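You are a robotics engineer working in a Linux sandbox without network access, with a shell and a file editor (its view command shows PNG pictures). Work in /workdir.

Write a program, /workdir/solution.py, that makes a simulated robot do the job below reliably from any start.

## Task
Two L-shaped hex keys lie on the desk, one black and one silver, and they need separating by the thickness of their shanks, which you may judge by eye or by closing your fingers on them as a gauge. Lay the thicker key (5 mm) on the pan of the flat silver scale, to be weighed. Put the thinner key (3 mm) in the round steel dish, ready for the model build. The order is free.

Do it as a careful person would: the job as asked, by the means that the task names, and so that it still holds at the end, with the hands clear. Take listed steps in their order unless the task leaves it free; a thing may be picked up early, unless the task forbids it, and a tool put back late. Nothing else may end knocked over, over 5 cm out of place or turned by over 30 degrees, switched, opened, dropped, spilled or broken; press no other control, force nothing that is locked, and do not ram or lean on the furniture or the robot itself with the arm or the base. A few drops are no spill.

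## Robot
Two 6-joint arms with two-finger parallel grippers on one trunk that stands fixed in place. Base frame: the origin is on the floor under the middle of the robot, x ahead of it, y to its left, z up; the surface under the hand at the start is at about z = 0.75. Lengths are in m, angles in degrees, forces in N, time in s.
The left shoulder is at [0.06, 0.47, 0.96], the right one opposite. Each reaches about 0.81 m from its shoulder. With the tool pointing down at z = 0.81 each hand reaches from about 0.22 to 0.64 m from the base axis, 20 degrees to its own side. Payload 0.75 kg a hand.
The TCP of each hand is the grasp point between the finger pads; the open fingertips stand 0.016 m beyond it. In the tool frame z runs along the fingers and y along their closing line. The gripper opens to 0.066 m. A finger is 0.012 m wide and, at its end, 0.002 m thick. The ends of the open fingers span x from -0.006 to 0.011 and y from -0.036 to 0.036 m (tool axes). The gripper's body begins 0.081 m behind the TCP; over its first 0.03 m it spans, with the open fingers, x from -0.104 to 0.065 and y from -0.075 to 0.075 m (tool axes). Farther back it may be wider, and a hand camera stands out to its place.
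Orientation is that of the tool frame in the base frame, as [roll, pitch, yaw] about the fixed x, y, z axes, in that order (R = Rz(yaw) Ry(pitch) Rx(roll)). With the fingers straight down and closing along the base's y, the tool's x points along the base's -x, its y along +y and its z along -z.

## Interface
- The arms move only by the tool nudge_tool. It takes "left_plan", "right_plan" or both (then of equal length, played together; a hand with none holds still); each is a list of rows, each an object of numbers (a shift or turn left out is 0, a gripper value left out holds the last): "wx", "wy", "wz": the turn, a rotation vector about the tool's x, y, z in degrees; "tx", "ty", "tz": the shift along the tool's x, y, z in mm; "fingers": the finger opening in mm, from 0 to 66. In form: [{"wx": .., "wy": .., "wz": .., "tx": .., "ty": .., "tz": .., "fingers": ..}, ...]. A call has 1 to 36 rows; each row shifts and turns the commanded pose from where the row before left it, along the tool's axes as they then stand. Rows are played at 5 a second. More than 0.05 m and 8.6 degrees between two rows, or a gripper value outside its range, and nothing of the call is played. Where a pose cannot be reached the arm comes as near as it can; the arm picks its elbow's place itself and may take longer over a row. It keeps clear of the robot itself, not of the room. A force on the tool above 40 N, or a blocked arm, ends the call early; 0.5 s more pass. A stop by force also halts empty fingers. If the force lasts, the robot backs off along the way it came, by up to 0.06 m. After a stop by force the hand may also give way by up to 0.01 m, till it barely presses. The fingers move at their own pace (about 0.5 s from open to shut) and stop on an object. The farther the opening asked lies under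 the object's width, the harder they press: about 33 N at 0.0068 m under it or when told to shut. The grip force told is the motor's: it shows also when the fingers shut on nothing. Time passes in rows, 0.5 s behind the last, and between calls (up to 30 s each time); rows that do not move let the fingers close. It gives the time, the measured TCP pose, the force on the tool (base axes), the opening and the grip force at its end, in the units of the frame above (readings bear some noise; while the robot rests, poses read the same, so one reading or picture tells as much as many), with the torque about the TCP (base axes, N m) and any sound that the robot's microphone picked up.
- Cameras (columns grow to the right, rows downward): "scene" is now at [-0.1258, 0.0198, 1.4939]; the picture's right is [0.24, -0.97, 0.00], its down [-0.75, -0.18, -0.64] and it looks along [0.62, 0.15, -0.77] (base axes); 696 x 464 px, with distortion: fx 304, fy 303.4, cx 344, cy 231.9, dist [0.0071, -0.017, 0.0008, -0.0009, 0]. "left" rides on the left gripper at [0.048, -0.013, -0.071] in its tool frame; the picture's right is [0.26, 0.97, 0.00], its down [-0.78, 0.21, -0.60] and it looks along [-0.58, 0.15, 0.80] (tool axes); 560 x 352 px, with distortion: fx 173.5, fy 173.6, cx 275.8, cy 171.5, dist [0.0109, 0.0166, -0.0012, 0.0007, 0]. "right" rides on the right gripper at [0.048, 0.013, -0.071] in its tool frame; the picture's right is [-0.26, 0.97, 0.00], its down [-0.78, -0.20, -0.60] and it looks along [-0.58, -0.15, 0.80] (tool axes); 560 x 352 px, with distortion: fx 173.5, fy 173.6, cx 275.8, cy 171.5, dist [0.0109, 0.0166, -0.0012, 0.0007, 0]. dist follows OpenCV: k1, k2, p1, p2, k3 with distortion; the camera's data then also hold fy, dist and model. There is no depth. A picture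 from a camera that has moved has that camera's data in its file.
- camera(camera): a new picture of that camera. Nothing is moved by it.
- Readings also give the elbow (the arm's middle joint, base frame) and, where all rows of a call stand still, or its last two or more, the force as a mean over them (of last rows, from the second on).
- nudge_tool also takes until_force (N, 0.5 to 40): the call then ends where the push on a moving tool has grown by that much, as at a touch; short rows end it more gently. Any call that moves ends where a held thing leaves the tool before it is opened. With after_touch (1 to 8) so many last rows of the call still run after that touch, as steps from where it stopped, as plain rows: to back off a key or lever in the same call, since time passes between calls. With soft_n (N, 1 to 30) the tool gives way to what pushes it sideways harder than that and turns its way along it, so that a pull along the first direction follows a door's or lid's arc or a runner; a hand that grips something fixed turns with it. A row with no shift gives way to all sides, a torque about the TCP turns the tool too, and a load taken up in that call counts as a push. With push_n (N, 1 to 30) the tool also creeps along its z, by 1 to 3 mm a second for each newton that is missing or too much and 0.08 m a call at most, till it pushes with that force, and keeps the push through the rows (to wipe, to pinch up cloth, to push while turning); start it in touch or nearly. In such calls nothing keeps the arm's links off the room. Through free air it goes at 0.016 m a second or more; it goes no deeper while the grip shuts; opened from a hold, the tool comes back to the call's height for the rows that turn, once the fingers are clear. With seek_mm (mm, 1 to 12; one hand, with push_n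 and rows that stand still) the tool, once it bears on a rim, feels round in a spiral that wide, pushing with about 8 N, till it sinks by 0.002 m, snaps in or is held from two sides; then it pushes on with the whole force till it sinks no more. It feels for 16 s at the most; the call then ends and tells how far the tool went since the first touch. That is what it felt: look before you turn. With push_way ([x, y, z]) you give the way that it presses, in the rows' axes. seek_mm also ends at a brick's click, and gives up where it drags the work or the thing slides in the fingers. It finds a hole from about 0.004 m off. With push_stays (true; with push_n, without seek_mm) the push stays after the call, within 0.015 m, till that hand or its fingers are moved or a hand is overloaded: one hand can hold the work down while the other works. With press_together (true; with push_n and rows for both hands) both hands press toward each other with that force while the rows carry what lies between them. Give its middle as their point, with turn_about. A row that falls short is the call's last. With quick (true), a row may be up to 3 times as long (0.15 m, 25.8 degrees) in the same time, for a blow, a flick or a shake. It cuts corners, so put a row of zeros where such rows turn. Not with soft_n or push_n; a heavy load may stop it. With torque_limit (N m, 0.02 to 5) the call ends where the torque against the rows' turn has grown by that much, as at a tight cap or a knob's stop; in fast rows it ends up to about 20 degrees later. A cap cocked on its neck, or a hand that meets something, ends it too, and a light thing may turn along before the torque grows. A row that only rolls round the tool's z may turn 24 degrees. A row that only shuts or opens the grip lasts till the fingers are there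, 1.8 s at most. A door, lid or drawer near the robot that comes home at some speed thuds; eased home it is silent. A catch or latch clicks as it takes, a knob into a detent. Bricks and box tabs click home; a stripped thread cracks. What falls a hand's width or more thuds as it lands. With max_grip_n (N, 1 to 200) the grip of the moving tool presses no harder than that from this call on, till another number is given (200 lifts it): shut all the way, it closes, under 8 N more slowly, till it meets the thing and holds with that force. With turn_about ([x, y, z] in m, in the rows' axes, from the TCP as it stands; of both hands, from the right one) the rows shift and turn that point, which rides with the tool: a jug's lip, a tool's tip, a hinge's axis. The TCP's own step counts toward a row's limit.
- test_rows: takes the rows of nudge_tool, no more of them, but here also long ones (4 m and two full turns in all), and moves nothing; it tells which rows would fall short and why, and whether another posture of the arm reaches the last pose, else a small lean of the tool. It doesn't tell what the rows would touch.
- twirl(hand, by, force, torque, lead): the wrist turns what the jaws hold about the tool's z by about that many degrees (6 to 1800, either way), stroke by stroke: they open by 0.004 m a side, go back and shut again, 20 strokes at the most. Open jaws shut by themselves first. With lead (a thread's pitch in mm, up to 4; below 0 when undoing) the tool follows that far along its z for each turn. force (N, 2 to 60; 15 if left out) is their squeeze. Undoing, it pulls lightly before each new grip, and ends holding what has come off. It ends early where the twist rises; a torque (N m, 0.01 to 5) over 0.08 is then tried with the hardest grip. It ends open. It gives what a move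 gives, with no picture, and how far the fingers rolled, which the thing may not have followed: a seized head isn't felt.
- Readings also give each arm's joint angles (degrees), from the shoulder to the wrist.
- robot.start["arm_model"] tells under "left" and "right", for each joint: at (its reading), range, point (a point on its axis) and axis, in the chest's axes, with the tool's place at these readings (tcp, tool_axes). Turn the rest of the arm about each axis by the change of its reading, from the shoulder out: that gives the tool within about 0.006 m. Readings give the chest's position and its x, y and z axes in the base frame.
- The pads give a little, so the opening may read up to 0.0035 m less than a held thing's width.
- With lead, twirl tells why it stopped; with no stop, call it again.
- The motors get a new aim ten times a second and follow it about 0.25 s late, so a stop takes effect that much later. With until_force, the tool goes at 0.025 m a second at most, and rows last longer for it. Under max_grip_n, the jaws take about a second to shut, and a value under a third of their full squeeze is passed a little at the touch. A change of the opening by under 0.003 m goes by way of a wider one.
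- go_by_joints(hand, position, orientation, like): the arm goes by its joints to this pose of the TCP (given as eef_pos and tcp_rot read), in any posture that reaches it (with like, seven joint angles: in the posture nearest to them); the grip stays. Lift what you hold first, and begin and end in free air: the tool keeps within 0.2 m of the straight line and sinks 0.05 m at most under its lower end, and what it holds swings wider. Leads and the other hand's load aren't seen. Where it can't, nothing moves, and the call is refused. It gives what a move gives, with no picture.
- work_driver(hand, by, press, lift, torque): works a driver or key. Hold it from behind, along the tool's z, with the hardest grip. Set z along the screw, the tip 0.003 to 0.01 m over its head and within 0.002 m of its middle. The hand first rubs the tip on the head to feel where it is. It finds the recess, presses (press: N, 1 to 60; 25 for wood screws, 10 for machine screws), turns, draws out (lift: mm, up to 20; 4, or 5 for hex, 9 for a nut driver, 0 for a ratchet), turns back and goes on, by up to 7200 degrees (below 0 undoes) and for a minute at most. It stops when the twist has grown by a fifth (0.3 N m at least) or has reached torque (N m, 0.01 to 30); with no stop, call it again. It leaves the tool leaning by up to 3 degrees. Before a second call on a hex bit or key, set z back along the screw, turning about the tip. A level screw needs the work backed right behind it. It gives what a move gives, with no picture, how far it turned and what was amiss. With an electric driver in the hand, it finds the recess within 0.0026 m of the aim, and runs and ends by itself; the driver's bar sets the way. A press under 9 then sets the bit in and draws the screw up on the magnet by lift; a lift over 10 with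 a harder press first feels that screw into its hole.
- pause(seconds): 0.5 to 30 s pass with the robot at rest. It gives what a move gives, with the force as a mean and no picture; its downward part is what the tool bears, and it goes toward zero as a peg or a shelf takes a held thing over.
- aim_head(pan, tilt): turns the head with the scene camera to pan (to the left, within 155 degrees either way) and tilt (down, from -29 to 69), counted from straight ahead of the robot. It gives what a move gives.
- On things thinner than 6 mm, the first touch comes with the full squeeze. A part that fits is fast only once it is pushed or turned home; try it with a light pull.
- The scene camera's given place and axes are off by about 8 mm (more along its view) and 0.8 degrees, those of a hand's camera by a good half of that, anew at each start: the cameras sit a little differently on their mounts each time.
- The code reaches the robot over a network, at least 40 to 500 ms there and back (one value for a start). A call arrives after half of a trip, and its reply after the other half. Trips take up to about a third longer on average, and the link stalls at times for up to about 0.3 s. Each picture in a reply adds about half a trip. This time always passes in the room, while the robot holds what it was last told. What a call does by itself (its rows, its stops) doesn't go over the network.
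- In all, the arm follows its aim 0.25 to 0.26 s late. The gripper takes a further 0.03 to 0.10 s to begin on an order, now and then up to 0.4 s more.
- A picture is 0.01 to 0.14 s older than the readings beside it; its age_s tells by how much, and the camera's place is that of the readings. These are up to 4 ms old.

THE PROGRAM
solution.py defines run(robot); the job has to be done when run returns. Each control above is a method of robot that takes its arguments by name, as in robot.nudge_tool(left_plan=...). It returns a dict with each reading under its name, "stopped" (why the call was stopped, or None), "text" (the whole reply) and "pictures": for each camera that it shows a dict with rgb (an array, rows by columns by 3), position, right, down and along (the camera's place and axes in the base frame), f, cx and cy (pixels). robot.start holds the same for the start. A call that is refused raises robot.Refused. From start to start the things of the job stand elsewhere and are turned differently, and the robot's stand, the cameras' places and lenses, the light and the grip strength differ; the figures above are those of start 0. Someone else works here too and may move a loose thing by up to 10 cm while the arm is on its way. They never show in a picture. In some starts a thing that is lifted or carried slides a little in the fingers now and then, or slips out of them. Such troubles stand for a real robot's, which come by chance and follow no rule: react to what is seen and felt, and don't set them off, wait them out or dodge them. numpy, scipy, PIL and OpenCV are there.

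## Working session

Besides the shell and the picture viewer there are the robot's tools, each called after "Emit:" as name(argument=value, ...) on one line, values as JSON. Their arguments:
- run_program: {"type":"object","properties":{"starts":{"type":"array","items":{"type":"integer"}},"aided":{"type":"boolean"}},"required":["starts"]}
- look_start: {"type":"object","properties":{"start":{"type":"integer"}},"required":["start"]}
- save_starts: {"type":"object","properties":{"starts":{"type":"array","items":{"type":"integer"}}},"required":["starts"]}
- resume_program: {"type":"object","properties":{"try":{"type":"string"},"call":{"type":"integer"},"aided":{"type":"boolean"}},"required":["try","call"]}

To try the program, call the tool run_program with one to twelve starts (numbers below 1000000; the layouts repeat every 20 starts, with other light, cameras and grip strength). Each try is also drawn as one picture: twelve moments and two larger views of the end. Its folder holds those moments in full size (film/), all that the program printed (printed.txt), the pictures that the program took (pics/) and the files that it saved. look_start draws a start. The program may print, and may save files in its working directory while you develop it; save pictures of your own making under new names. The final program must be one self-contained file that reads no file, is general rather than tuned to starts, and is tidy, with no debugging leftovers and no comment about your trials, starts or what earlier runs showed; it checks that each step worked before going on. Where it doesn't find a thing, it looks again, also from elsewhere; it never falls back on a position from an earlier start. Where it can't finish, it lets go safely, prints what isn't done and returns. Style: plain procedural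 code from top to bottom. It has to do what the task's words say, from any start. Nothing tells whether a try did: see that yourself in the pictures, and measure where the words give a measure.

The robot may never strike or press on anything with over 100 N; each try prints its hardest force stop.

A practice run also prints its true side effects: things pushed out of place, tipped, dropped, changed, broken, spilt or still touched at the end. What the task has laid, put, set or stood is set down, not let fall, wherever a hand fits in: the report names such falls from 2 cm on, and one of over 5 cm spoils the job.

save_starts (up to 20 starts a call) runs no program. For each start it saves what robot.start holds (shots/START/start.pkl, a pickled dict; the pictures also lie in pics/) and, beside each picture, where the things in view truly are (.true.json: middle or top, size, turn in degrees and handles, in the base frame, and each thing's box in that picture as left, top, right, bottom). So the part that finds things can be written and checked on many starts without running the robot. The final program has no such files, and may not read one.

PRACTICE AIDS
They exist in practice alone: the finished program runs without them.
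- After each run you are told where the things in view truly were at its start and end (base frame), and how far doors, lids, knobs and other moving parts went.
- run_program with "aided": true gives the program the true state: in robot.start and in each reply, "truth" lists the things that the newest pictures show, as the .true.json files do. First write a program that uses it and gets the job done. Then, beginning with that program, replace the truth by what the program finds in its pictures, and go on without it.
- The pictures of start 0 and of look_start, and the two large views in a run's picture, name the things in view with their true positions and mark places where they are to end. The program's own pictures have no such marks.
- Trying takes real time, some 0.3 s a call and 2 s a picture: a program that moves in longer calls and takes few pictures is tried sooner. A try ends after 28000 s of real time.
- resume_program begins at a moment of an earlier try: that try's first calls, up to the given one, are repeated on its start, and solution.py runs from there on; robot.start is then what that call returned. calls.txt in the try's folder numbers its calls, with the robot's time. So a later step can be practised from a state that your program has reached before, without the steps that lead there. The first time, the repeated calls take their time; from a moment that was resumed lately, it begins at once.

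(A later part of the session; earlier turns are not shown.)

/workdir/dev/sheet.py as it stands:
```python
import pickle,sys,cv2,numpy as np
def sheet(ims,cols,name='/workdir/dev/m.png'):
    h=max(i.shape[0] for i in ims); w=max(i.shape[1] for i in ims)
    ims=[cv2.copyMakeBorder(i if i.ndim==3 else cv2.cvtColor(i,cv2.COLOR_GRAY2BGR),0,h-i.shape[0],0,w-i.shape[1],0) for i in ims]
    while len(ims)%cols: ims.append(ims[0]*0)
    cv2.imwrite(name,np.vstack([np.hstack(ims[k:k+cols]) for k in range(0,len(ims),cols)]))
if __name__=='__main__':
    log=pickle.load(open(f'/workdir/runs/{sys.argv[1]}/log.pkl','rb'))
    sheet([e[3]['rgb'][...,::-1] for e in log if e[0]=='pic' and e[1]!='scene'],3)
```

Emit:
run_program(starts=[2000,2001,2002,2003,2004,2005,2006,2007,2008,2009])

```text
start 2000: the program ran to its end; ended at 144 s after 109 calls; force stops 0; side effects: none; picture: runs/035_start2000/film.png
truly, at the start (base frame, m): 5 mm black hex key middle [0.356, 0.022, 0.752], turned -27.0 degrees; parts scale pan top [0.608, 0.12, 0.768], turned -90.0 degrees; 3 mm silver hex key middle [0.486, -0.108, 0.751], turned -175.0 degrees; steel parts dish middle [0.584, -0.245, 0.76], turned -78.0 degrees; parts scale tare button middle [0.504, 0.065, 0.769], slid to -0.0 (shut 0.0, open 0.002); parts scale middle [0.59, 0.12, 0.759], turned -90.0 degrees
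truly, at the end (base frame, m): 5 mm black hex key middle [0.613, 0.132, 0.77], turned -54.0 degrees; parts scale pan top [0.608, 0.12, 0.768], turned -90.0 degrees; 3 mm silver hex key middle [0.586, -0.244, 0.755], turned -154.0 degrees; steel parts dish middle [0.584, -0.243, 0.76], turned -78.0 degrees; hub carrier middle [0.618, -0.414, 0.766], turned -70.0 degrees; hub carrier middle [0.617, -0.462, 0.766], turned -120.0 degrees; model shock absorber middle [0.617, -0.515, 0.757], turned -90.0 degrees; model shock absorber middle [0.616, -0.55, 0.757], turned -90.0 degrees; small screwdriver middle [0.686, 0.364, 0.758], turned 7.0 degrees; instruction sheet middle [0.435, 0.75, 0.75], its own corners [[0.323, 0.813, 0.75], [0.338, 0.665, 0.75], [0.547, 0.687, 0.75], [0.532, 0.834, 0.75]], 100% lying open
truly, parts that move: parts scale tare button slides from 0 (shut) to 2 (open) mm: -0 at the start, -0 to -0 on the way, -0 at the end; tester knob turns from 0 (shut) to 135 (open) degrees: 45 at the start, 45 to 45 on the way, 45 at the end; tester switch slides from 0 (shut) to 10 (open) mm: 0 at the start, 0 to 0 on the way, 0 at the end; right suspension arm turns from 0 (shut) to 22 (open) degrees: -0 at the start, -0 to -0 on the way, -0 at the end; shock absorber rod slides from 0 (shut) to 11 (open) mm: -0 at the start, -0 to -0 on the way, -0 at the end; crown gear turns from 0 (shut) to 360 (open) degrees: -0 at the start, -0 to -0 on the way, -0 at the end
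The fingers could not be lined up with the thick key; looking again.
Holding the thin key; the fingers read 2.2 mm.
Holding the thick key; the fingers read 5.0 mm.
Done: the thick key to the scale.
Done: the thin key to the dish.

start 2001: the program ran to its end; ended at 248 s after 178 calls; force stops 0; side effects: none; picture: runs/035_start2001/film.png
truly, at the start (base frame, m): 5 mm black hex key middle [0.246, 0.159, 0.752], turned -133.0 degrees; parts scale pan top [0.508, 0.17, 0.768], turned -90.0 degrees; 3 mm silver hex key middle [0.392, -0.078, 0.751], turned 28.0 degrees; steel parts dish middle [0.494, -0.142, 0.76], turned -75.0 degrees; parts scale tare button middle [0.404, 0.115, 0.769], slid to -0.0 (shut 0.0, open 0.002); parts scale middle [0.49, 0.17, 0.759], turned -90.0 degrees; small screwdriver middle [0.586, 0.414, 0.758], turned 7.0 degrees
truly, at the end (base frame, m): 5 mm black hex key middle [0.511, 0.158, 0.77], turned -78.0 degrees; parts scale pan top [0.508, 0.17, 0.768], turned -90.0 degrees; steel parts dish middle [0.497, -0.145, 0.76], turned -74.0 degrees; hub carrier middle [0.517, -0.412, 0.766], turned -120.0 degrees; hub carrier middle [0.518, -0.364, 0.766], turned -70.0 degrees; model shock absorber middle [0.517, -0.465, 0.757], turned -90.0 degrees; model shock absorber middle [0.517, -0.5, 0.757], turned -90.0 degrees; small screwdriver middle [0.586, 0.414, 0.758], turned 7.0 degrees; tester knob middle [0.62, -0.445, 0.782], turned to 45.0 degrees (shut 0.0, open 135.0); drive shaft middle [0.578, -0.29, 0.753], turned -94.0 degrees; parts scale middle [0.49, 0.17, 0.759], turned -90.0 degrees; parts scale tare button middle [0.404, 0.115, 0.769], slid to -0.0 (shut 0.0, open 0.002); servo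 tester middle [0.631, -0.445, 0.763], turned -90.0 degrees; drive shaft middle [0.6, -0.29, 0.753], turned -84.0 degrees; narrow model wheel middle [0.525, -0.685, 0.771], turned -40.0 degrees; art brush middle [0.6, 0.558, 0.755], turned -1.0 degrees
truly, parts that move: parts scale tare button slides from 0 (shut) to 2 (open) mm: -0 at the start, -0 to 0.1 on the way, -0 at the end; shock absorber rod slides from 0 (shut) to 11 (open) mm: -0 at the start, -0 to -0 on the way, -0 at the end; tester knob turns from 0 (shut) to 135 (open) degrees: 45 at the start, 45 to 45 on the way, 45 at the end; tester switch slides from 0 (shut) to 10 (open) mm: 0 at the start, 0 to 0 on the way, 0 at the end; right suspension arm turns from 0 (shut) to 22 (open) degrees: -0 at the start, -0 to -0 on the way, -0 at the end
Holding the thick key; the fingers read 4.8 mm.
The key slipped from the fingers.
Holding the thin key; the fingers read 2.0 mm.
The thick key is not to be seen.
Holding the thick key; the fingers read 4.5 mm.
Done: the thick key to the scale.
Done: the thin key to the dish.

start 2002: the program ran to its end; ended at 126 s after 100 calls; force stops 0; side effects: none; picture: runs/035_start2002/film.png
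truly, at the start (base frame, m): 5 mm black hex key middle [0.336, 0.236, 0.752], turned 123.0 degrees; parts scale pan top [0.558, 0.12, 0.768], turned -90.0 degrees; 3 mm silver hex key middle [0.384, -0.097, 0.751], turned 108.0 degrees; steel parts dish middle [0.526, -0.078, 0.76], turned 172.0 degrees; parts scale tare button middle [0.454, 0.065, 0.769], slid to -0.0 (shut 0.0, open 0.002); parts scale middle [0.54, 0.12, 0.759], turned -90.0 degrees; small screwdriver middle [0.636, 0.364, 0.758], turned 7.0 degrees
truly, at the end (base frame, m): 5 mm black hex key middle [0.566, 0.111, 0.77], turned -143.0 degrees; parts scale pan top [0.558, 0.12, 0.768], turned -90.0 degrees; 3 mm silver hex key middle [0.534, -0.08, 0.756], turned -15.0 degrees; steel parts dish middle [0.526, -0.078, 0.76], turned 173.0 degrees; hub carrier middle [0.568, -0.414, 0.766], turned -70.0 degrees; hub carrier middle [0.567, -0.462, 0.766], turned -120.0 degrees; model shock absorber middle [0.567, -0.515, 0.757], turned -90.0 degrees; model shock absorber middle [0.566, -0.55, 0.757], turned -90.0 degrees; small screwdriver middle [0.636, 0.364, 0.758], turned 7.0 degrees; drive shaft middle [0.628, -0.34, 0.753], turned -94.0 degrees; instruction sheet middle [0.385, 0.75, 0.75], its own corners [[0.273, 0.813, 0.75], [0.288, 0.665, 0.75], [0.497, 0.687, 0.75], [0.482, 0.834, 0.75]], 100% lying open; tester knob middle [0.67, -0.495, 0.782], turned to 45.0 degrees (shut 0.0, open 135.0); drive shaft middle [0.65, -0.34, 0.753], turned -84.0 degrees; art brush middle [0.65, 0.508, 0.755], turned -1.0 degrees
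truly, parts that move: parts scale tare button slides from 0 (shut) to 2 (open) mm: -0 at the start, -0 to -0 on the way, -0 at the end; tester knob turns from 0 (shut) to 135 (open) degrees: 45 at the start, 45 to 45 on the way, 45 at the end; right suspension arm turns from 0 (shut) to 22 (open) degrees: -0 at the start, -0 to -0 on the way, -0 at the end; crown gear turns from 0 (shut) to 360 (open) degrees: -0 at the start, -0 to -0 on the way, -0 at the end
Holding the thick key; the fingers read 4.7 mm.
Holding the thin key; the fingers read 2.1 mm.
Done: the thick key to the scale.
Done: the thin key to the dish.

start 2003: the program ran to its end; ended at 126 s after 102 calls; force stops 0; side effects: none; picture: runs/035_start2003/film.png
truly, at the start (base frame, m): 5 mm black hex key middle [0.37, -0.019, 0.752], turned 147.0 degrees; parts scale pan top [0.558, 0.12, 0.768], turned -90.0 degrees; 3 mm silver hex key middle [0.384, -0.189, 0.751], turned -161.0 degrees; steel parts dish middle [0.537, -0.137, 0.76], turned -121.0 degrees; steel washer middle [0.548, -0.113, 0.755], turned -81.0 degrees; parts scale tare button middle [0.454, 0.065, 0.769], slid to -0.0 (shut 0.0, open 0.002); drive shaft middle [0.628, -0.34, 0.753], turned -94.0 degrees; hub carrier middle [0.568, -0.414, 0.766], turned -70.0 degrees; drive shaft middle [0.65, -0.34, 0.753], turned -84.0 degrees; hub carrier middle [0.567, -0.461, 0.766], turned -120.0 degrees; gearbox cover middle [0.738, -0.132, 0.761], turned 176.0 degrees; parts scale middle [0.54, 0.12, 0.759], turned -90.0 degrees; model rear wing middle [0.74, -0.35, 0.781], turned -6.0 degrees; model shock absorber middle [0.567, -0.515, 0.757], turned -90.0 degrees; tester knob middle [0.67, -0.495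, 0.782], turned to 45.0 degrees (shut 0.0, open 135.0); model shock absorber middle [0.567, -0.55, 0.757], turned -90.0 degrees
truly, at the end (base frame, m): 5 mm black hex key middle [0.553, 0.118, 0.77], turned -168.0 degrees; parts scale pan top [0.558, 0.12, 0.768], turned -90.0 degrees; 3 mm silver hex key middle [0.538, -0.133, 0.755], turned -98.0 degrees; steel parts dish middle [0.536, -0.136, 0.76], turned -122.0 degrees; hub carrier middle [0.568, -0.414, 0.766], turned -70.0 degrees; hub carrier middle [0.567, -0.461, 0.766], turned -120.0 degrees; model shock absorber middle [0.567, -0.515, 0.757], turned -90.0 degrees; model shock absorber middle [0.567, -0.55, 0.757], turned -90.0 degrees; small screwdriver middle [0.635, 0.364, 0.758], turned 7.0 degrees; drive shaft middle [0.628, -0.34, 0.753], turned -94.0 degrees; instruction sheet middle [0.385, 0.75, 0.75], its own corners [[0.273, 0.813, 0.75], [0.288, 0.665, 0.75], [0.497, 0.687, 0.75], [0.482, 0.835, 0.75]], 100% lying open; tester knob middle [0.67, -0.495, 0.782], turned to 45.0 degrees (shut 0.0, open 135.0); drive shaft middle [0.65, -0.34, 0.753], turned -84.0 degrees; art brush middle [0.65, 0.508, 0.755], turned -1.0 degrees
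truly, parts that move: parts scale tare button slides from 0 (shut) to 2 (open) mm: -0 at the start, -0 to -0 on the way, -0 at the end; tester knob turns from 0 (shut) to 135 (open) degrees: 45 at the start, 45 to 45 on the way, 45 at the end; right suspension arm turns from 0 (shut) to 22 (open) degrees: -0 at the start, -0 to -0 on the way, -0 at the end; crown gear turns from 0 (shut) to 360 (open) degrees: -0 at the start, -0 to -0 on the way, -0 at the end; tester switch slides from 0 (shut) to 10 (open) mm: 0 at the start, 0 to 0 on the way, 0 at the end
Holding the thick key; the fingers read 4.7 mm.
Holding the thin key; the fingers read 2.1 mm.
Done: the thick key to the scale.
Done: the thin key to the dish.

start 2004: the program ran to its end; ended at 150 s after 106 calls; force stops 0; side effects: none; picture: runs/035_start2004/film.png
truly, at the start (base frame, m): 5 mm black hex key middle [0.302, 0.241, 0.752], turned -178.0 degrees; parts scale pan top [0.508, 0.17, 0.768], turned -90.0 degrees; 3 mm silver hex key middle [0.315, 0.003, 0.751], turned -129.0 degrees; steel parts dish middle [0.463, 0.006, 0.76], turned 170.0 degrees; parts scale tare button middle [0.404, 0.115, 0.769], slid to -0.0 (shut 0.0, open 0.002); steel washer middle [0.482, -0.016, 0.755], turned 170.0 degrees; steel washer middle [0.489, 0.005, 0.755], turned -150.0 degrees; small screwdriver middle [0.586, 0.414, 0.758], turned 7.0 degrees; parts scale middle [0.49, 0.17, 0.759], turned -90.0 degrees; white cap middle [0.66, 0.361, 0.758], turned 39.0 degrees; thread lock tube middle [0.679, 0.338, 0.756], turned 39.0 degrees; art brush middle [0.615, 0.53, 0.755], turned 2.0 degrees; art brush middle [0.6, 0.558, 0.755], turned -1.0 degrees; drive cup middle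 [0.754, 0.232, 0.756], turned 47.0 degrees; gearbox cover middle [0.688, -0.082, 0.761], turned 176.0 degrees; drive shaft middle [0.578, -0.29, 0.753], turned -94.0 degrees
truly, at the end (base frame, m): 5 mm black hex key middle [0.507, 0.166, 0.77], turned 161.0 degrees; parts scale pan top [0.508, 0.17, 0.768], turned -90.0 degrees; 3 mm silver hex key middle [0.464, 0.001, 0.755], turned -124.0 degrees; steel parts dish middle [0.461, 0.006, 0.76], turned 170.0 degrees; hub carrier middle [0.517, -0.412, 0.766], turned -120.0 degrees; model shock absorber middle [0.517, -0.465, 0.757], turned -90.0 degrees; hub carrier middle [0.518, -0.364, 0.766], turned -70.0 degrees; model shock absorber middle [0.517, -0.5, 0.757], turned -90.0 degrees; small screwdriver middle [0.586, 0.414, 0.758], turned 7.0 degrees; tester knob middle [0.62, -0.445, 0.782], turned to 45.0 degrees (shut 0.0, open 135.0); drive shaft middle [0.578, -0.29, 0.753], turned -94.0 degrees; parts scale middle [0.49, 0.17, 0.759], turned -90.0 degrees; parts scale tare button middle [0.404, 0.115, 0.769], slid to -0.0 (shut 0.0, open 0.002); servo tester middle [0.631, -0.445, 0.763], turned -90.0 degrees; drive shaft middle [0.6, -0.29, 0.753], turned -84.0 degrees; narrow model wheel middle [0.525, -0.685, 0.771], turned -40.0 degrees
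truly, parts that move: parts scale tare button slides from 0 (shut) to 2 (open) mm: -0 at the start, -0 to -0 on the way, -0 at the end; tester knob turns from 0 (shut) to 135 (open) degrees: 45 at the start, 45 to 45 on the way, 45 at the end; right suspension arm turns from 0 (shut) to 22 (open) degrees: -0 at the start, -0 to -0 on the way, -0 at the end; tester switch slides from 0 (shut) to 10 (open) mm: 0 at the start, 0 to 0 on the way, 0 at the end
The fingers could not be lined up with the thick key; looking again.
Holding the thin key; the fingers read 2.2 mm.
Holding the thick key; the fingers read 4.8 mm.
Done: the thick key to the scale.
Done: the thin key to the dish.

start 2005: the program ran to its end; ended at 148 s after 101 calls; force stops 0; side effects: none; picture: runs/035_start2005/film.png
truly, at the start (base frame, m): 5 mm black hex key middle [0.411, 0.042, 0.752], turned 50.0 degrees; parts scale pan top [0.608, 0.07, 0.768], turned -90.0 degrees; 3 mm silver hex key middle [0.462, -0.268, 0.751], turned 165.0 degrees; steel parts dish middle [0.475, -0.126, 0.76], turned -140.0 degrees; steel washer middle [0.503, -0.126, 0.755], turned -140.0 degrees; steel washer middle [0.493, -0.107, 0.755], turned -100.0 degrees; parts scale tare button middle [0.504, 0.015, 0.769], slid to -0.0 (shut 0.0, open 0.002); parts scale middle [0.59, 0.07, 0.759], turned -90.0 degrees; drive shaft middle [0.678, -0.39, 0.753], turned -94.0 degrees; hub carrier middle [0.618, -0.464, 0.766], turned -70.0 degrees; drive shaft middle [0.7, -0.39, 0.753], turned -84.0 degrees; hub carrier middle [0.617, -0.512, 0.766], turned -120.0 degrees; gearbox cover middle [0.788, -0.182, 0.761], turned 176.0 degrees; small screwdriver middle [0.685, 0.314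, 0.758], turned 7.0 degrees
truly, at the end (base frame, m): 5 mm black hex key middle [0.604, 0.058, 0.77], turned -146.0 degrees; parts scale pan top [0.608, 0.07, 0.768], turned -90.0 degrees; 3 mm silver hex key middle [0.477, -0.125, 0.756], turned -171.0 degrees; steel parts dish middle [0.475, -0.126, 0.76], turned -140.0 degrees; instruction sheet middle [0.435, 0.7, 0.75], its own corners [[0.323, 0.763, 0.75], [0.338, 0.615, 0.75], [0.547, 0.637, 0.75], [0.532, 0.784, 0.75]], 100% lying open; hub carrier middle [0.618, -0.464, 0.766], turned -70.0 degrees; hub carrier middle [0.617, -0.512, 0.766], turned -120.0 degrees; model shock absorber middle [0.616, -0.565, 0.757], turned -90.0 degrees; model shock absorber middle [0.616, -0.6, 0.757], turned -90.0 degrees; small screwdriver middle [0.685, 0.314, 0.758], turned 7.0 degrees
truly, parts that move: parts scale tare button slides from 0 (shut) to 2 (open) mm: -0 at the start, -0 to -0 on the way, -0 at the end; right suspension arm turns from 0 (shut) to 22 (open) degrees: -0 at the start, -0 to -0 on the way, -0 at the end; crown gear turns from 0 (shut) to 360 (open) degrees: -0 at the start, -0 to -0 on the way, -0 at the end; tester switch slides from 0 (shut) to 10 (open) mm: 0 at the start, 0 to 0 on the way, 0 at the end; shock absorber rod slides from 0 (shut) to 11 (open) mm: -0 at the start, -0 to -0 on the way, -0 at the end
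Holding the thick key; the fingers read 4.7 mm.
Holding the thin key; the fingers read 2.0 mm.
Done: the thick key to the scale.
Done: the thin key to the dish.

start 2006: the program ran to its end; ended at 148 s after 103 calls; force stops 0; side effects: none; picture: runs/035_start2006/film.png
truly, at the start (base frame, m): 5 mm black hex key middle [0.33, -0.026, 0.752], turned -99.0 degrees; parts scale pan top [0.508, 0.07, 0.768], turned -90.0 degrees; 3 mm silver hex key middle [0.376, -0.181, 0.751], turned 71.0 degrees; steel parts dish middle [0.504, -0.169, 0.76], turned -109.0 degrees; parts scale tare button middle [0.404, 0.015, 0.769], slid to -0.0 (shut 0.0, open 0.002); parts scale middle [0.49, 0.07, 0.759], turned -90.0 degrees; hub carrier middle [0.518, -0.464, 0.766], turned -70.0 degrees; small screwdriver middle [0.585, 0.314, 0.758], turned 7.0 degrees; drive shaft middle [0.578, -0.39, 0.753], turned -94.0 degrees; drive shaft middle [0.6, -0.39, 0.753], turned -84.0 degrees; hub carrier middle [0.517, -0.512, 0.766], turned -120.0 degrees
truly, at the end (base frame, m): 5 mm black hex key middle [0.51, 0.06, 0.77], turned -124.0 degrees; parts scale pan top [0.508, 0.07, 0.768], turned -90.0 degrees; 3 mm silver hex key middle [0.505, -0.171, 0.756], turned 62.0 degrees; steel parts dish middle [0.504, -0.169, 0.76], turned -108.0 degrees; hub carrier middle [0.518, -0.464, 0.766], turned -70.0 degrees; hub carrier middle [0.517, -0.512, 0.766], turned -120.0 degrees; model shock absorber middle [0.516, -0.565, 0.757], turned -90.0 degrees; small screwdriver middle [0.585, 0.314, 0.758], turned 7.0 degrees; shock absorber rod middle [0.542, -0.565, 0.757], slid to -0.0 (shut 0.0, open 0.011); drive shaft middle [0.578, -0.39,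 0.753], turned -94.0 degrees; model shock absorber middle [0.516, -0.6, 0.757], turned -90.0 degrees; instruction sheet middle [0.335, 0.7, 0.75], its own corners [[0.223, 0.763, 0.75], [0.238, 0.615, 0.75], [0.447, 0.637, 0.75], [0.432, 0.784, 0.75]], 100% lying open; drive shaft middle [0.6, -0.39, 0.753], turned -84.0 degrees; art brush middle [0.6, 0.458, 0.755], turned -1.0 degrees; tester knob middle [0.62, -0.545, 0.782], turned to 45.0 degrees (shut 0.0, open 135.0); art brush middle [0.615, 0.43, 0.755], turned 2.0 degrees
truly, parts that move: parts scale tare button slides from 0 (shut) to 2 (open) mm: -0 at the start, -0 to -0 on the way, -0 at the end; tester knob turns from 0 (shut) to 135 (open) degrees: 45 at the start, 45 to 45 on the way, 45 at the end; right suspension arm turns from 0 (shut) to 22 (open) degrees: -0 at the start, -0 to -0 on the way, -0 at the end; crown gear turns from 0 (shut) to 360 (open) degrees: -0 at the start, -0 to -0 on the way, -0 at the end; shock absorber rod slides from 0 (shut) to 11 (open) mm: -0 at the start, -0 to -0 on the way, -0 at the end
Holding the thick key; the fingers read 4.8 mm.
Holding the thin key; the fingers read 2.0 mm.
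Done: the thick key to the scale.
Done: the thin key to the dish.

start 2007: the program ran to its end; ended at 155 s after 117 calls; force stops 0; side effects: none; picture: runs/035_start2007/film.png
truly, at the start (base frame, m): 5 mm black hex key middle [0.369, -0.01, 0.752], turned 150.0 degrees; parts scale pan top [0.608, 0.07, 0.768], turned -90.0 degrees; 3 mm silver hex key middle [0.391, -0.172, 0.751], turned -141.0 degrees; steel parts dish middle [0.54, -0.259, 0.76], turned -137.0 degrees; parts scale tare button middle [0.504, 0.015, 0.769], slid to -0.0 (shut 0.0, open 0.002)
truly, at the end (base frame, m): 5 mm black hex key middle [0.613, 0.071, 0.77], turned -178.0 degrees; parts scale pan top [0.608, 0.07, 0.768], turned -90.0 degrees; 3 mm silver hex key middle [0.544, -0.26, 0.756], turned -150.0 degrees; steel parts dish middle [0.54, -0.259, 0.76], turned -137.0 degrees; hub carrier middle [0.618, -0.464, 0.766], turned -70.0 degrees; instruction sheet middle [0.435, 0.7, 0.75], its own corners [[0.323, 0.763, 0.75], [0.338, 0.615, 0.75], [0.547, 0.637, 0.75], [0.532, 0.784, 0.75]], 100% lying open; hub carrier middle [0.617, -0.512, 0.766], turned -120.0 degrees; model shock absorber middle [0.616, -0.565, 0.757], turned -90.0 degrees; model shock absorber middle [0.616, -0.6, 0.757], turned -90.0 degrees; small screwdriver middle [0.685, 0.314, 0.758], turned 7.0 degrees
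truly, parts that move: parts scale tare button slides from 0 (shut) to 2 (open) mm: -0 at the start, -0 to -0 on the way, -0 at the end; tester knob turns from 0 (shut) to 135 (open) degrees: 45 at the start, 45 to 45 on the way, 45 at the end; tester switch slides from 0 (shut) to 10 (open) mm: 0 at the start, 0 to 0 on the way, 0 at the end; shock absorber rod slides from 0 (shut) to 11 (open) mm: -0 at the start, -0 to -0 on the way, -0 at the end; right suspension arm turns from 0 (shut) to 22 (open) degrees: -0 at the start, -0 to -0 on the way, -0 at the end; crown gear turns from 0 (shut) to 360 (open) degrees: -0 at the start, -0 to -0 on the way, -0 at the end
The fingers could not be lined up with the thick key; looking again.
Holding the thin key; the fingers read 2.1 mm.
Holding the thick key; the fingers read 4.7 mm.
Done: the thick key to the scale.
Done: the thin key to the dish.

start 2008: the program ran to its end; ended at 145 s after 99 calls; force stops 0; side effects: none; picture: runs/035_start2008/film.png
truly, at the start (base frame, m): 5 mm black hex key middle [0.3, 0.048, 0.752], turned 56.0 degrees; parts scale pan top [0.558, 0.07, 0.768], turned -90.0 degrees; 3 mm silver hex key middle [0.433, -0.26, 0.751], turned -34.0 degrees; steel parts dish middle [0.427, -0.096, 0.76], turned -109.0 degrees; parts scale tare button middle [0.454, 0.015, 0.769], slid to -0.0 (shut 0.0, open 0.002); steel washer middle [0.433, -0.071, 0.755], turned -69.0 degrees; steel washer middle [0.451, -0.081, 0.755], turned -109.0 degrees; parts scale middle [0.54, 0.07, 0.759], turned -90.0 degrees; hub carrier middle [0.568, -0.464, 0.766], turned -70.0 degrees; drive shaft middle [0.628, -0.39, 0.753], turned -94.0 degrees; drive shaft middle [0.65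, -0.39, 0.753], turned -84.0 degrees
truly, at the end (base frame, m): 5 mm black hex key middle [0.557, 0.062, 0.77], turned -148.0 degrees; parts scale pan top [0.558, 0.07, 0.768], turned -90.0 degrees; 3 mm silver hex key middle [0.431, -0.093, 0.755], turned -4.0 degrees; steel parts dish middle [0.428, -0.093, 0.76], turned -109.0 degrees; hub carrier middle [0.568, -0.464, 0.766], turned -70.0 degrees; hub carrier middle [0.567, -0.512, 0.766], turned -120.0 degrees; instruction sheet middle [0.385, 0.7, 0.75], its own corners [[0.273, 0.763, 0.75], [0.288, 0.615, 0.75], [0.497, 0.637, 0.75], [0.482, 0.784, 0.75]], 100% lying open; model shock absorber middle [0.566, -0.565, 0.757], turned -90.0 degrees; small screwdriver middle [0.635, 0.314, 0.758], turned 7.0 degrees; model shock absorber middle [0.566, -0.6, 0.757], turned -90.0 degrees; drive shaft middle [0.628, -0.39, 0.753], turned -94.0 degrees; drive shaft middle [0.65, -0.39, 0.753], turned -84.0 degrees; art brush middle [0.65, 0.458, 0.755], turned -1.0 degrees; tester knob middle [0.67, -0.545, 0.782], turned to 45.0 degrees (shut 0.0, open 135.0); steel washer middle [0.452, -0.079, 0.755], turned -109.0 degrees
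truly, parts that move: parts scale tare button slides from 0 (shut) to 2 (open) mm: -0 at the start, -0 to -0 on the way, -0 at the end; tester knob turns from 0 (shut) to 135 (open) degrees: 45 at the start, 45 to 45 on the way, 45 at the end; right suspension arm turns from 0 (shut) to 22 (open) degrees: -0 at the start, -0 to -0 on the way, -0 at the end; crown gear turns from 0 (shut) to 360 (open) degrees: -0 at the start, -0 to -0 on the way, -0 at the end; tester switch slides from 0 (shut) to 10 (open) mm: 0 at the start, 0 to 0 on the way, 0 at the end; shock absorber rod slides from 0 (shut) to 11 (open) mm: -0 at the start, -0 to -0 on the way, -0 at the end
Holding the thick key; the fingers read 4.7 mm.
Holding the thin key; the fingers read 2.0 mm.
Done: the thick key to the scale.
Done: the thin key to the dish.

start 2009: the program ran to its end; ended at 161 s after 101 calls; force stops 0; side effects: none; picture: runs/035_start2009/film.png
truly, at the start (base frame, m): 5 mm black hex key middle [0.316, 0.273, 0.752], turned -46.0 degrees; parts scale pan top [0.508, 0.17, 0.768], turned -90.0 degrees; 3 mm silver hex key middle [0.419, 0.004, 0.751], turned 13.0 degrees; steel parts dish middle [0.482, -0.082, 0.76], turned -67.0 degrees; parts scale tare button middle [0.404, 0.115, 0.769], slid to -0.0 (shut 0.0, open 0.002); parts scale middle [0.49, 0.17, 0.759], turned -90.0 degrees
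truly, at the end (base frame, m): 5 mm black hex key middle [0.512, 0.175, 0.77], turned -49.0 degrees; parts scale pan top [0.508, 0.17, 0.768], turned -90.0 degrees; 3 mm silver hex key middle [0.484, -0.088, 0.755], turned 20.0 degrees; steel parts dish middle [0.484, -0.084, 0.76], turned -67.0 degrees; hub carrier middle [0.517, -0.411, 0.766], turned -120.0 degrees; hub carrier middle [0.518, -0.364, 0.766], turned -70.0 degrees; model shock absorber middle [0.517, -0.465, 0.757], turned -90.0 degrees; model shock absorber middle [0.517, -0.5, 0.757], turned -90.0 degrees; small screwdriver middle [0.585, 0.414, 0.758], turned 7.0 degrees; tester knob middle [0.62, -0.445, 0.782], turned to 45.0 degrees (shut 0.0, open 135.0); drive shaft middle [0.578, -0.29, 0.753], turned -94.0 degrees; parts scale middle [0.49, 0.17, 0.759], turned -90.0 degrees; parts scale tare button middle [0.404, 0.115, 0.769], slid to -0.0 (shut 0.0, open 0.002); servo tester middle [0.631, -0.445, 0.763], turned -90.0 degrees; drive shaft middle [0.6, -0.29, 0.753], turned -84.0 degrees; narrow model wheel middle [0.525, -0.685, 0.771], turned -40.0 degrees
truly, parts that move: parts scale tare button slides from 0 (shut) to 2 (open) mm: -0 at the start, -0 to -0 on the way, -0 at the end; tester knob turns from 0 (shut) to 135 (open) degrees: 45 at the start, 45 to 45 on the way, 45 at the end; right suspension arm turns from 0 (shut) to 22 (open) degrees: -0 at the start, -0 to -0 on the way, -0 at the end; crown gear turns from 0 (shut) to 360 (open) degrees: -0 at the start, -0 to -0 on the way, -0 at the end; shock absorber rod slides from 0 (shut) to 11 (open) mm: -0 at the start, -0 to -0 on the way, -0 at the end; tester switch slides from 0 (shut) to 10 (open) mm: 0 at the start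, 0 to 0 on the way, 0 at the end
Holding the thick key; the fingers read 4.6 mm.
Holding the thin key; the fingers read 1.9 mm.
Done: the thick key to the scale.
Done: the thin key to the dish.
```

```bash
cd /workdir/dev; python3 show.py 035_start2001 1
```

```text
  pic0 deliver head | scale 0.39 (505,185) -1
  pic0 deliver head | thick 0.63 (245,185) -132 ; thin 0.61 (406,-75) -151
  pic1 deliver left [238.9 199.2 873.4 -56.9] | thick 0.86 (236,179) -130 ; thin 0.25 (231,126) 142
  pic2 line_up left [ 233.3  170.9  803.1 -130.5] | thick 0.80 (233,176) -130
  pic3 line_up left [ 226.6  171.6  766.7 -129.8] | thick 0.74 (233,173) -130
  pic4 line_up left [ 228.   169.2  768.  -129.6] | thick 0.74 (232,173) -130
  touch 3.6: 757.1/5 754.0/4 753.7/7 753.6/10 F [-6.5, 12.4, 21.9] pose [ 229.   167.4  753.6 -129.8  -14.6  -11.3]
  drawn to [ 232.   165.1  753.3 -129.9  -14.   -11.9]
 pick_up left True t=34.5 w=4.8
   carry 42.3 left [ 386.6  164.2  789.2 -108.6   -9.6  -15.8] miss [-4.4 -1.4 -2.4] w 0.0 F8 lags [ 1.1 -0.7] stopped in row 6 (left hand): the held thing left the tool; the comman
  carry z 43 43 41 39 False w=0.0
deliver thick False t=42.3
  pic5 deliver head | dish 0.35 (492,-145) -92 ; dish 0.25 (603,-439) 81
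  pic6 deliver right [ 482.5 -153.   885.8   36.3] | dish 0.55 (495,-146) 173
  pic6 deliver right [ 482.5 -153.   885.8   36.3] | thin 0.62 (392,-88) -150 ; thick 0.54 (420,171) -107
  pic7 deliver right [386.  -96.2 869.4  48.4] | thin 0.79 (400,-90) -145
  pic8 line_up right [395.3 -89.2 800.   34.8] | thin 0.83 (398,-89) -145
  pic9 line_up right [394.8 -91.5 768.2  34.6] | thin 0.78 (397,-87) -145
  touch 0.1: 753.8/2 751.5/3 750.1/5 750.1/8 F [-3.0, -4.3, 12.7] pose [393.4 -92.4 750.1  34.6  -0.3   0.1]
  drawn to [395.1 -93.3 749.6  34.7   0.2  -0.2]
 pick_up right True t=76.0 w=2.0
  carry z 39 39 39 True w=2.0
  pic10 lay right [ 496.4 -152.9  789.1   36.6] | dish 0.47 (494,-145) -152
  touch -0.9: 757.8/4 754.3/3 753.2/5 753.1/8 F [-1.6, -1.8, 11.1] pose [ 494.4 -152.7  753.1   36.5   -0.2    0.1]
deliver thin False t=95.7
  pic11 deliver head | scale 0.37 (497,173) -1
  pic11 on_scale head | 
  pic11 deliver head | thick 0.55 (426,175) -108 ; thin 0.39 (579,-291) 90
  pic11 deliver head | thick 0.56 (412,170) -108
  hold thick 0.56 (412,170) -108 (0, 0.38) height 20 edge True
  pic12 deliver left [399.9 181.3 888.4 -40. ] | thick 0.42 (404,172) -104 ; thin 0.28 (380,128) -83
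  pic13 deliver left [394.  185.7 982.6 -40. ] | thick 0.44 (400,174) -104 ; thin 0.24 (421,123) 166
  pic14 deliver head | thick 0.59 (429,175) -105 ; thick 0.43 (628,548) -1
  pic14 deliver head | thick 0.59 (415,173) -106
  hold thick 0.59 (415,173) -106 (0, 0.58) height 20 edge True
  pic15 deliver head | thick 0.54 (421,172) -107
  pic15 deliver head | thick 0.56 (407,168) -107
  hold thick 0.56 (407,168) -107 (0, 0.16) height 20 edge True
  pic16 deliver left [369.9 180.  946.3 -42.5] | thick 0.47 (407,177) -102 ; thin 0.37 (423,120) 154
  pic16 deliver left [369.9 180.  946.3 -42.5] | thick 0.50 (402,179) -102
  pic17 deliver left [602.4 541.9 864.9   7.7] | thick 0.43 (576,552) -178 ; thick 0.42 (645,417) 13
  pic18 deliver left [578.6 540.2 961.5   7.9] | thick 0.41 (546,550) 179 ; thin 0.38 (626,414) 11
  pic19 deliver left [574.1 542.  870.8   8.1] | thin 0.49 (629,416) 13 ; thick 0.43 (549,553) 180
  pic20 deliver left [562.3 543.  963.1   8.2] | thin 0.40 (628,417) -168 ; thick 0.39 (580,524) -177
  pic21 deliver left [319.6 128.4 964.8 -52.8] | thick 0.50 (406,185) -103 ; thin 0.36 (421,129) 160
  pic21 deliver left [319.6 128.4 964.8 -52.8] | thick 0.53 (398,184) -103
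  pic22 deliver left [462.3 132.1 946.5 -39.9] | thin 0.49 (393,152) -99 ; thin 0.43 (417,113) 164
  pic23 deliver left [313.  328.  956.4 -28.9] | 
  pic24 deliver left [467.1 326.6 947.9 -19.4] | thick 0.50 (429,251) -179 ; thick 0.42 (410,157) -103
  pic24 deliver left [467.1 326.6 947.9 -19.4] | thick 0.55 (429,252) -179
  pic24 deliver left [467.1 326.6 947.9 -19.4] | thick 0.50 (410,160) -103
  pic24 deliver left [467.1 326.6 947.9 -19.4] | thick 0.44 (383,204) 90
  pic25 deliver right [ 318.  -126.2  951.8   52.5] | 
  pic26 deliver right [ 462.2 -132.3  950.7   39.9] | thin 0.40 (409,69) 4 ; thick 0.37 (604,-289) -86
  pic27 deliver right [ 313.8 -327.5  957.3   28.8] | thin 0.40 (485,-150) -147 ; thin 0.27 (510,-177) 32
  pic28 deliver right [ 468.  -324.5  948.7   19.4] | thin 0.53 (576,-289) 93 ; thin 0.52 (484,-164) -142
  pic29 deliver right [ 616.1 -410.6  866.4    5.7] | thick 0.57 (633,-496) 6 ; thick 0.53 (623,-416) -174
  pic30 deliver right [ 592.2 -416.7  968.2    5.5] | thick 0.54 (633,-420) 4 ; thick 0.53 (630,-497) 4
deliver thick False t=166.1
  pic31 deliver head | dish 0.39 (499,-147) -95
  pic32 deliver right [ 490.6 -154.   887.5   35.6] | dish 0.55 (499,-149) 59
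  pic33 in_dish right [ 496.5 -149.4  824.    35.8] | dish 0.54 (498,-148) -45
  line 0.0281
deliver thin True t=176.5
  pic34 deliver head | scale 0.38 (497,173) 0
  pic34 on_scale head | 
  pic34 deliver head | thick 0.57 (424,172) -107 ; thick 0.49 (633,-422) 178
  pic34 deliver head | thick 0.60 (413,173) -108
  hold thick 0.60 (413,173) -108 (0, 0.38) height 20 edge True
  pic35 deliver left [402.9 183.5 887.  -39.6] | thick 0.46 (403,172) -103 ; thin 0.25 (379,131) -81
  pic36 line_up left [ 406.1  182.9  821.4 -102.7] | thick 0.48 (405,169) -103
  pic37 line_up left [ 407.9  181.5  785.6 -102.9] | thick 0.50 (406,167) -104
  touch 0.6: 770.4/8 768.7/9 768.6/12 768.6/15 F [1.7, -0.8, 19.9] pose [ 408.5  181.1  768.6 -102.9    0.1    0.1]
  drawn to [ 408.4  180.3  768.1 -102.8    0.2    0.1]
 pick_up left True t=208.1 w=4.5
  carry z 39 34 33 True w=4.5
  pic38 lay head | scale 0.27 (489,166) -1
  touch 0.5: 772.7/9 769.9/9 768.7/11 768.5/14 F [2.8, -1.7, 11.8] pose [493.6 170.1 768.5 -73.9   0.5  -0.4]
deliver thick False t=230.5
  pic39 deliver head | dish 0.38 (492,-153) 55
  pic40 deliver right [ 483.4 -159.4  892.    35.5] | dish 0.52 (499,-149) 138
  pic41 in_dish right [ 495.  -149.7  822.8   35.5] | dish 0.54 (498,-148) 125
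  line 0.0339
deliver thin True t=242.2
  pic42 deliver head | scale 0.35 (489,167) -0 ; scale 0.23 (690,-256) 173
  pic42 on_scale head | thick 0.80 (496,151) -78 ; thick 0.37 (546,118) -166
deliver thick True t=248.1
```

View /workdir/runs/035_start2001/film.png

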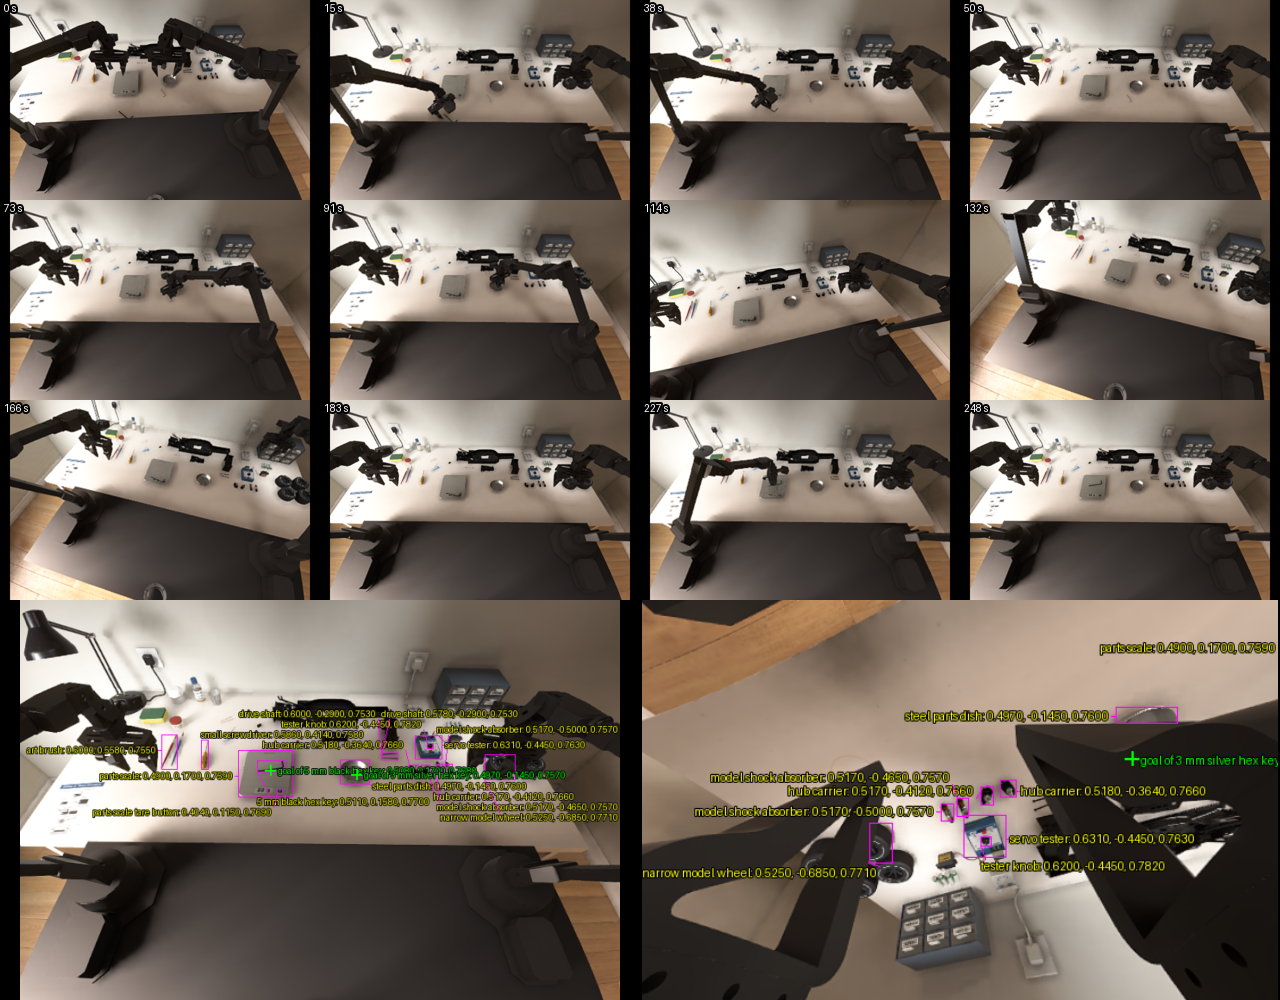

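```bash
cd /workdir/dev; python3 show.py 035_start2001 0 12,13,16,35,37,41 >/dev/null
```

```text
(no output)
```

View /workdir/dev/m.png

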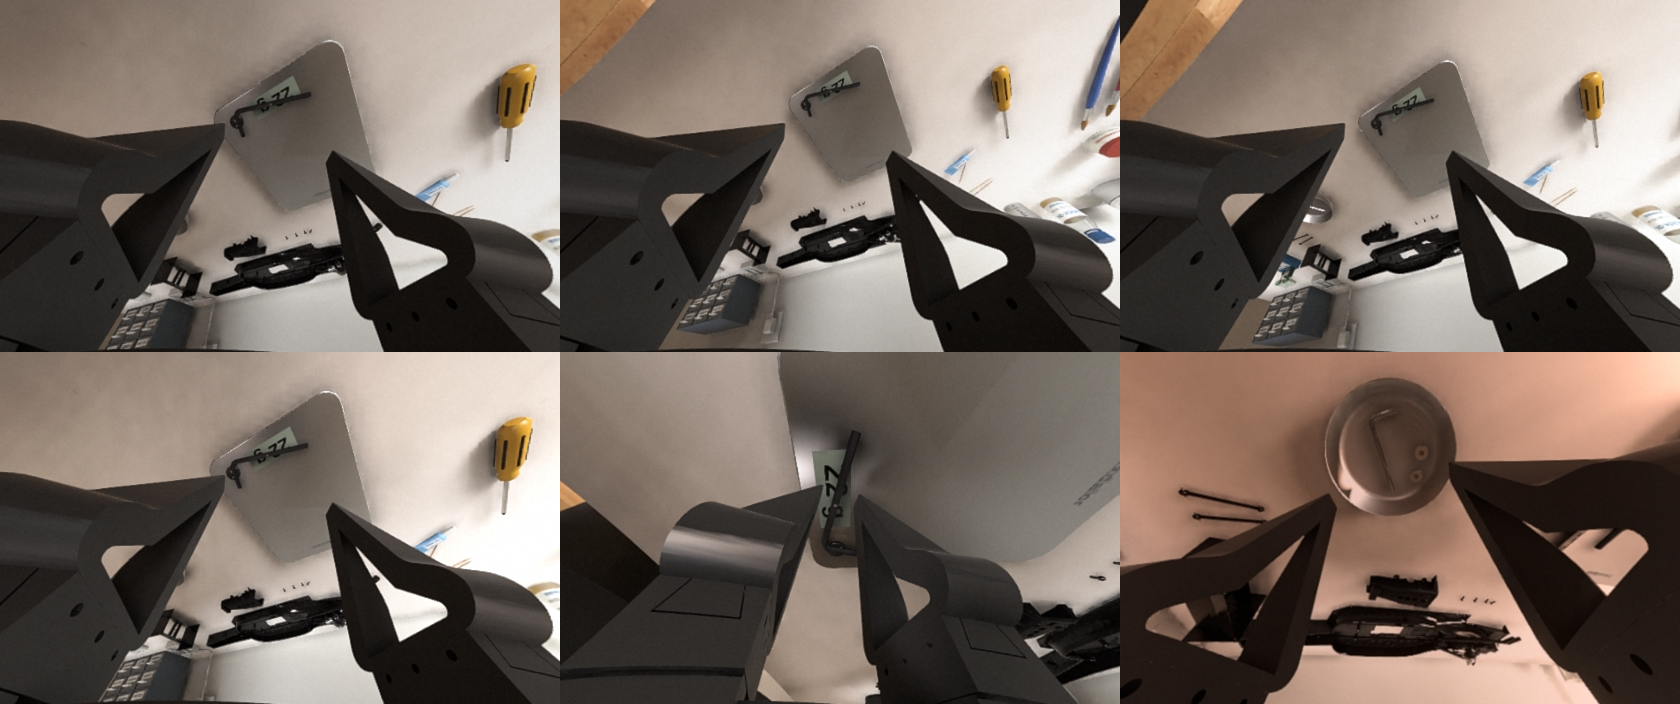

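```bash
cd /workdir; du -sh runs; ls runs | tr '\n' ' ' | cut -c1-6000; echo; grep -l HARNESS runs/*/printed.txt | tr '\n' ' '; echo; grep -l slipped runs/*/printed.txt | tr '\n' ' '; cat dev/logs.py; nproc
```

```text
6.6G	runs
002_start0 003_start0 003_start1 003_start10 003_start5 004_start13 004_start16 004_start18 004_start2 004_start3 004_start4 004_start6 004_start7 004_start8 004_start9 005_start5 006_start2 006_start5 006_start7 007_start21 007_start24 007_start30 007_start33 007_start36 007_start38 008_start1 009_start21 009_start24 009_start25 009_start30 010_start40 010_start43 010_start46 010_start47 010_start48 010_start49 010_start51 010_start52 011_start46 011_start49 011_start52 012_start65 012_start69 012_start70 013_start65 013_start69 013_start70 014_start62 014_start64 014_start67 014_start73 014_start74 014_start75 014_start76 014_start77 014_start78 014_start79 015_start81 015_start82 015_start83 015_start84 016_start85 016_start87 016_start89 016_start94 017_start1000 017_start1001 017_start1002 017_start1003 017_start1004 017_start1005 017_start1006 017_start1007 017_start1008 017_start1009 018_start1010 018_start1011 018_start1012 018_start1013 018_start1014 018_start1015 018_start1016 018_start1017 018_start1018 018_start1019 019_start1010 019_start1019 019_start1030 019_start1050 020_start1010 021_start1010 022_start1010 023_start1010 024_start1010 025_start1010 026_start1010 027_start1010 028_start1010 029_start1010 030_start1010 031_start1010 032_start1010 033_start1021 033_start1024 033_start1025 033_start1033 033_start1036 033_start1038 033_start1070 033_start1090 033_start1110 033_start1130 034_start1003 034_start1006 034_start1013 034_start1019 034_start1021 034_start1030 034_start1036 034_start76 035_start2000 035_start2001 035_start2002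 035_start2003 035_start2004 035_start2005 035_start2006 035_start2007 035_start2008 035_start2009 

runs/011_start46/printed.txt runs/011_start49/printed.txt runs/011_start52/printed.txt runs/012_start65/printed.txt runs/012_start69/printed.txt runs/012_start70/printed.txt runs/013_start65/printed.txt runs/013_start69/printed.txt runs/013_start70/printed.txt runs/015_start81/printed.txt runs/015_start82/printed.txt runs/015_start83/printed.txt runs/015_start84/printed.txt runs/016_start85/printed.txt runs/016_start87/printed.txt runs/016_start89/printed.txt runs/016_start94/printed.txt 
runs/007_start21/printed.txt runs/009_start24/printed.txt runs/010_start48/printed.txt runs/010_start51/printed.txt runs/011_start46/printed.txt runs/012_start70/printed.txt runs/014_start64/printed.txt runs/014_start79/printed.txt runs/016_start89/printed.txt runs/016_start94/printed.txt runs/017_start1002/printed.txt runs/017_start1004/printed.txt runs/017_start1007/printed.txt runs/018_start1015/printed.txt runs/019_start1019/printed.txt runs/033_start1024/printed.txt runs/033_start1025/printed.txt runs/034_start1019/printed.txt runs/035_start2001/printed.txt import pickle,glob,numpy as np,cv2
def finds(pat):
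    """yields run, context, view, args, result, snapshot for each find call"""
    for d in sorted(glob.glob(f'/workdir/runs/{pat}')):
        try: log=pickle.load(open(d+'/log.pkl','rb'))
        except FileNotFoundError: continue
        stack=[]; n=-1
        for e in log:
            if e[0]=='in': stack.append(e[1]); continue
            stack.pop()
            if e[1] in('head_picture','hand_picture'): view=e[3]; snap=e[4]; n+=1
            if e[1]=='find': yield d.split('/')[-1],n,stack[-1] if stack else '',view,e[2],e[3],snap
2
```

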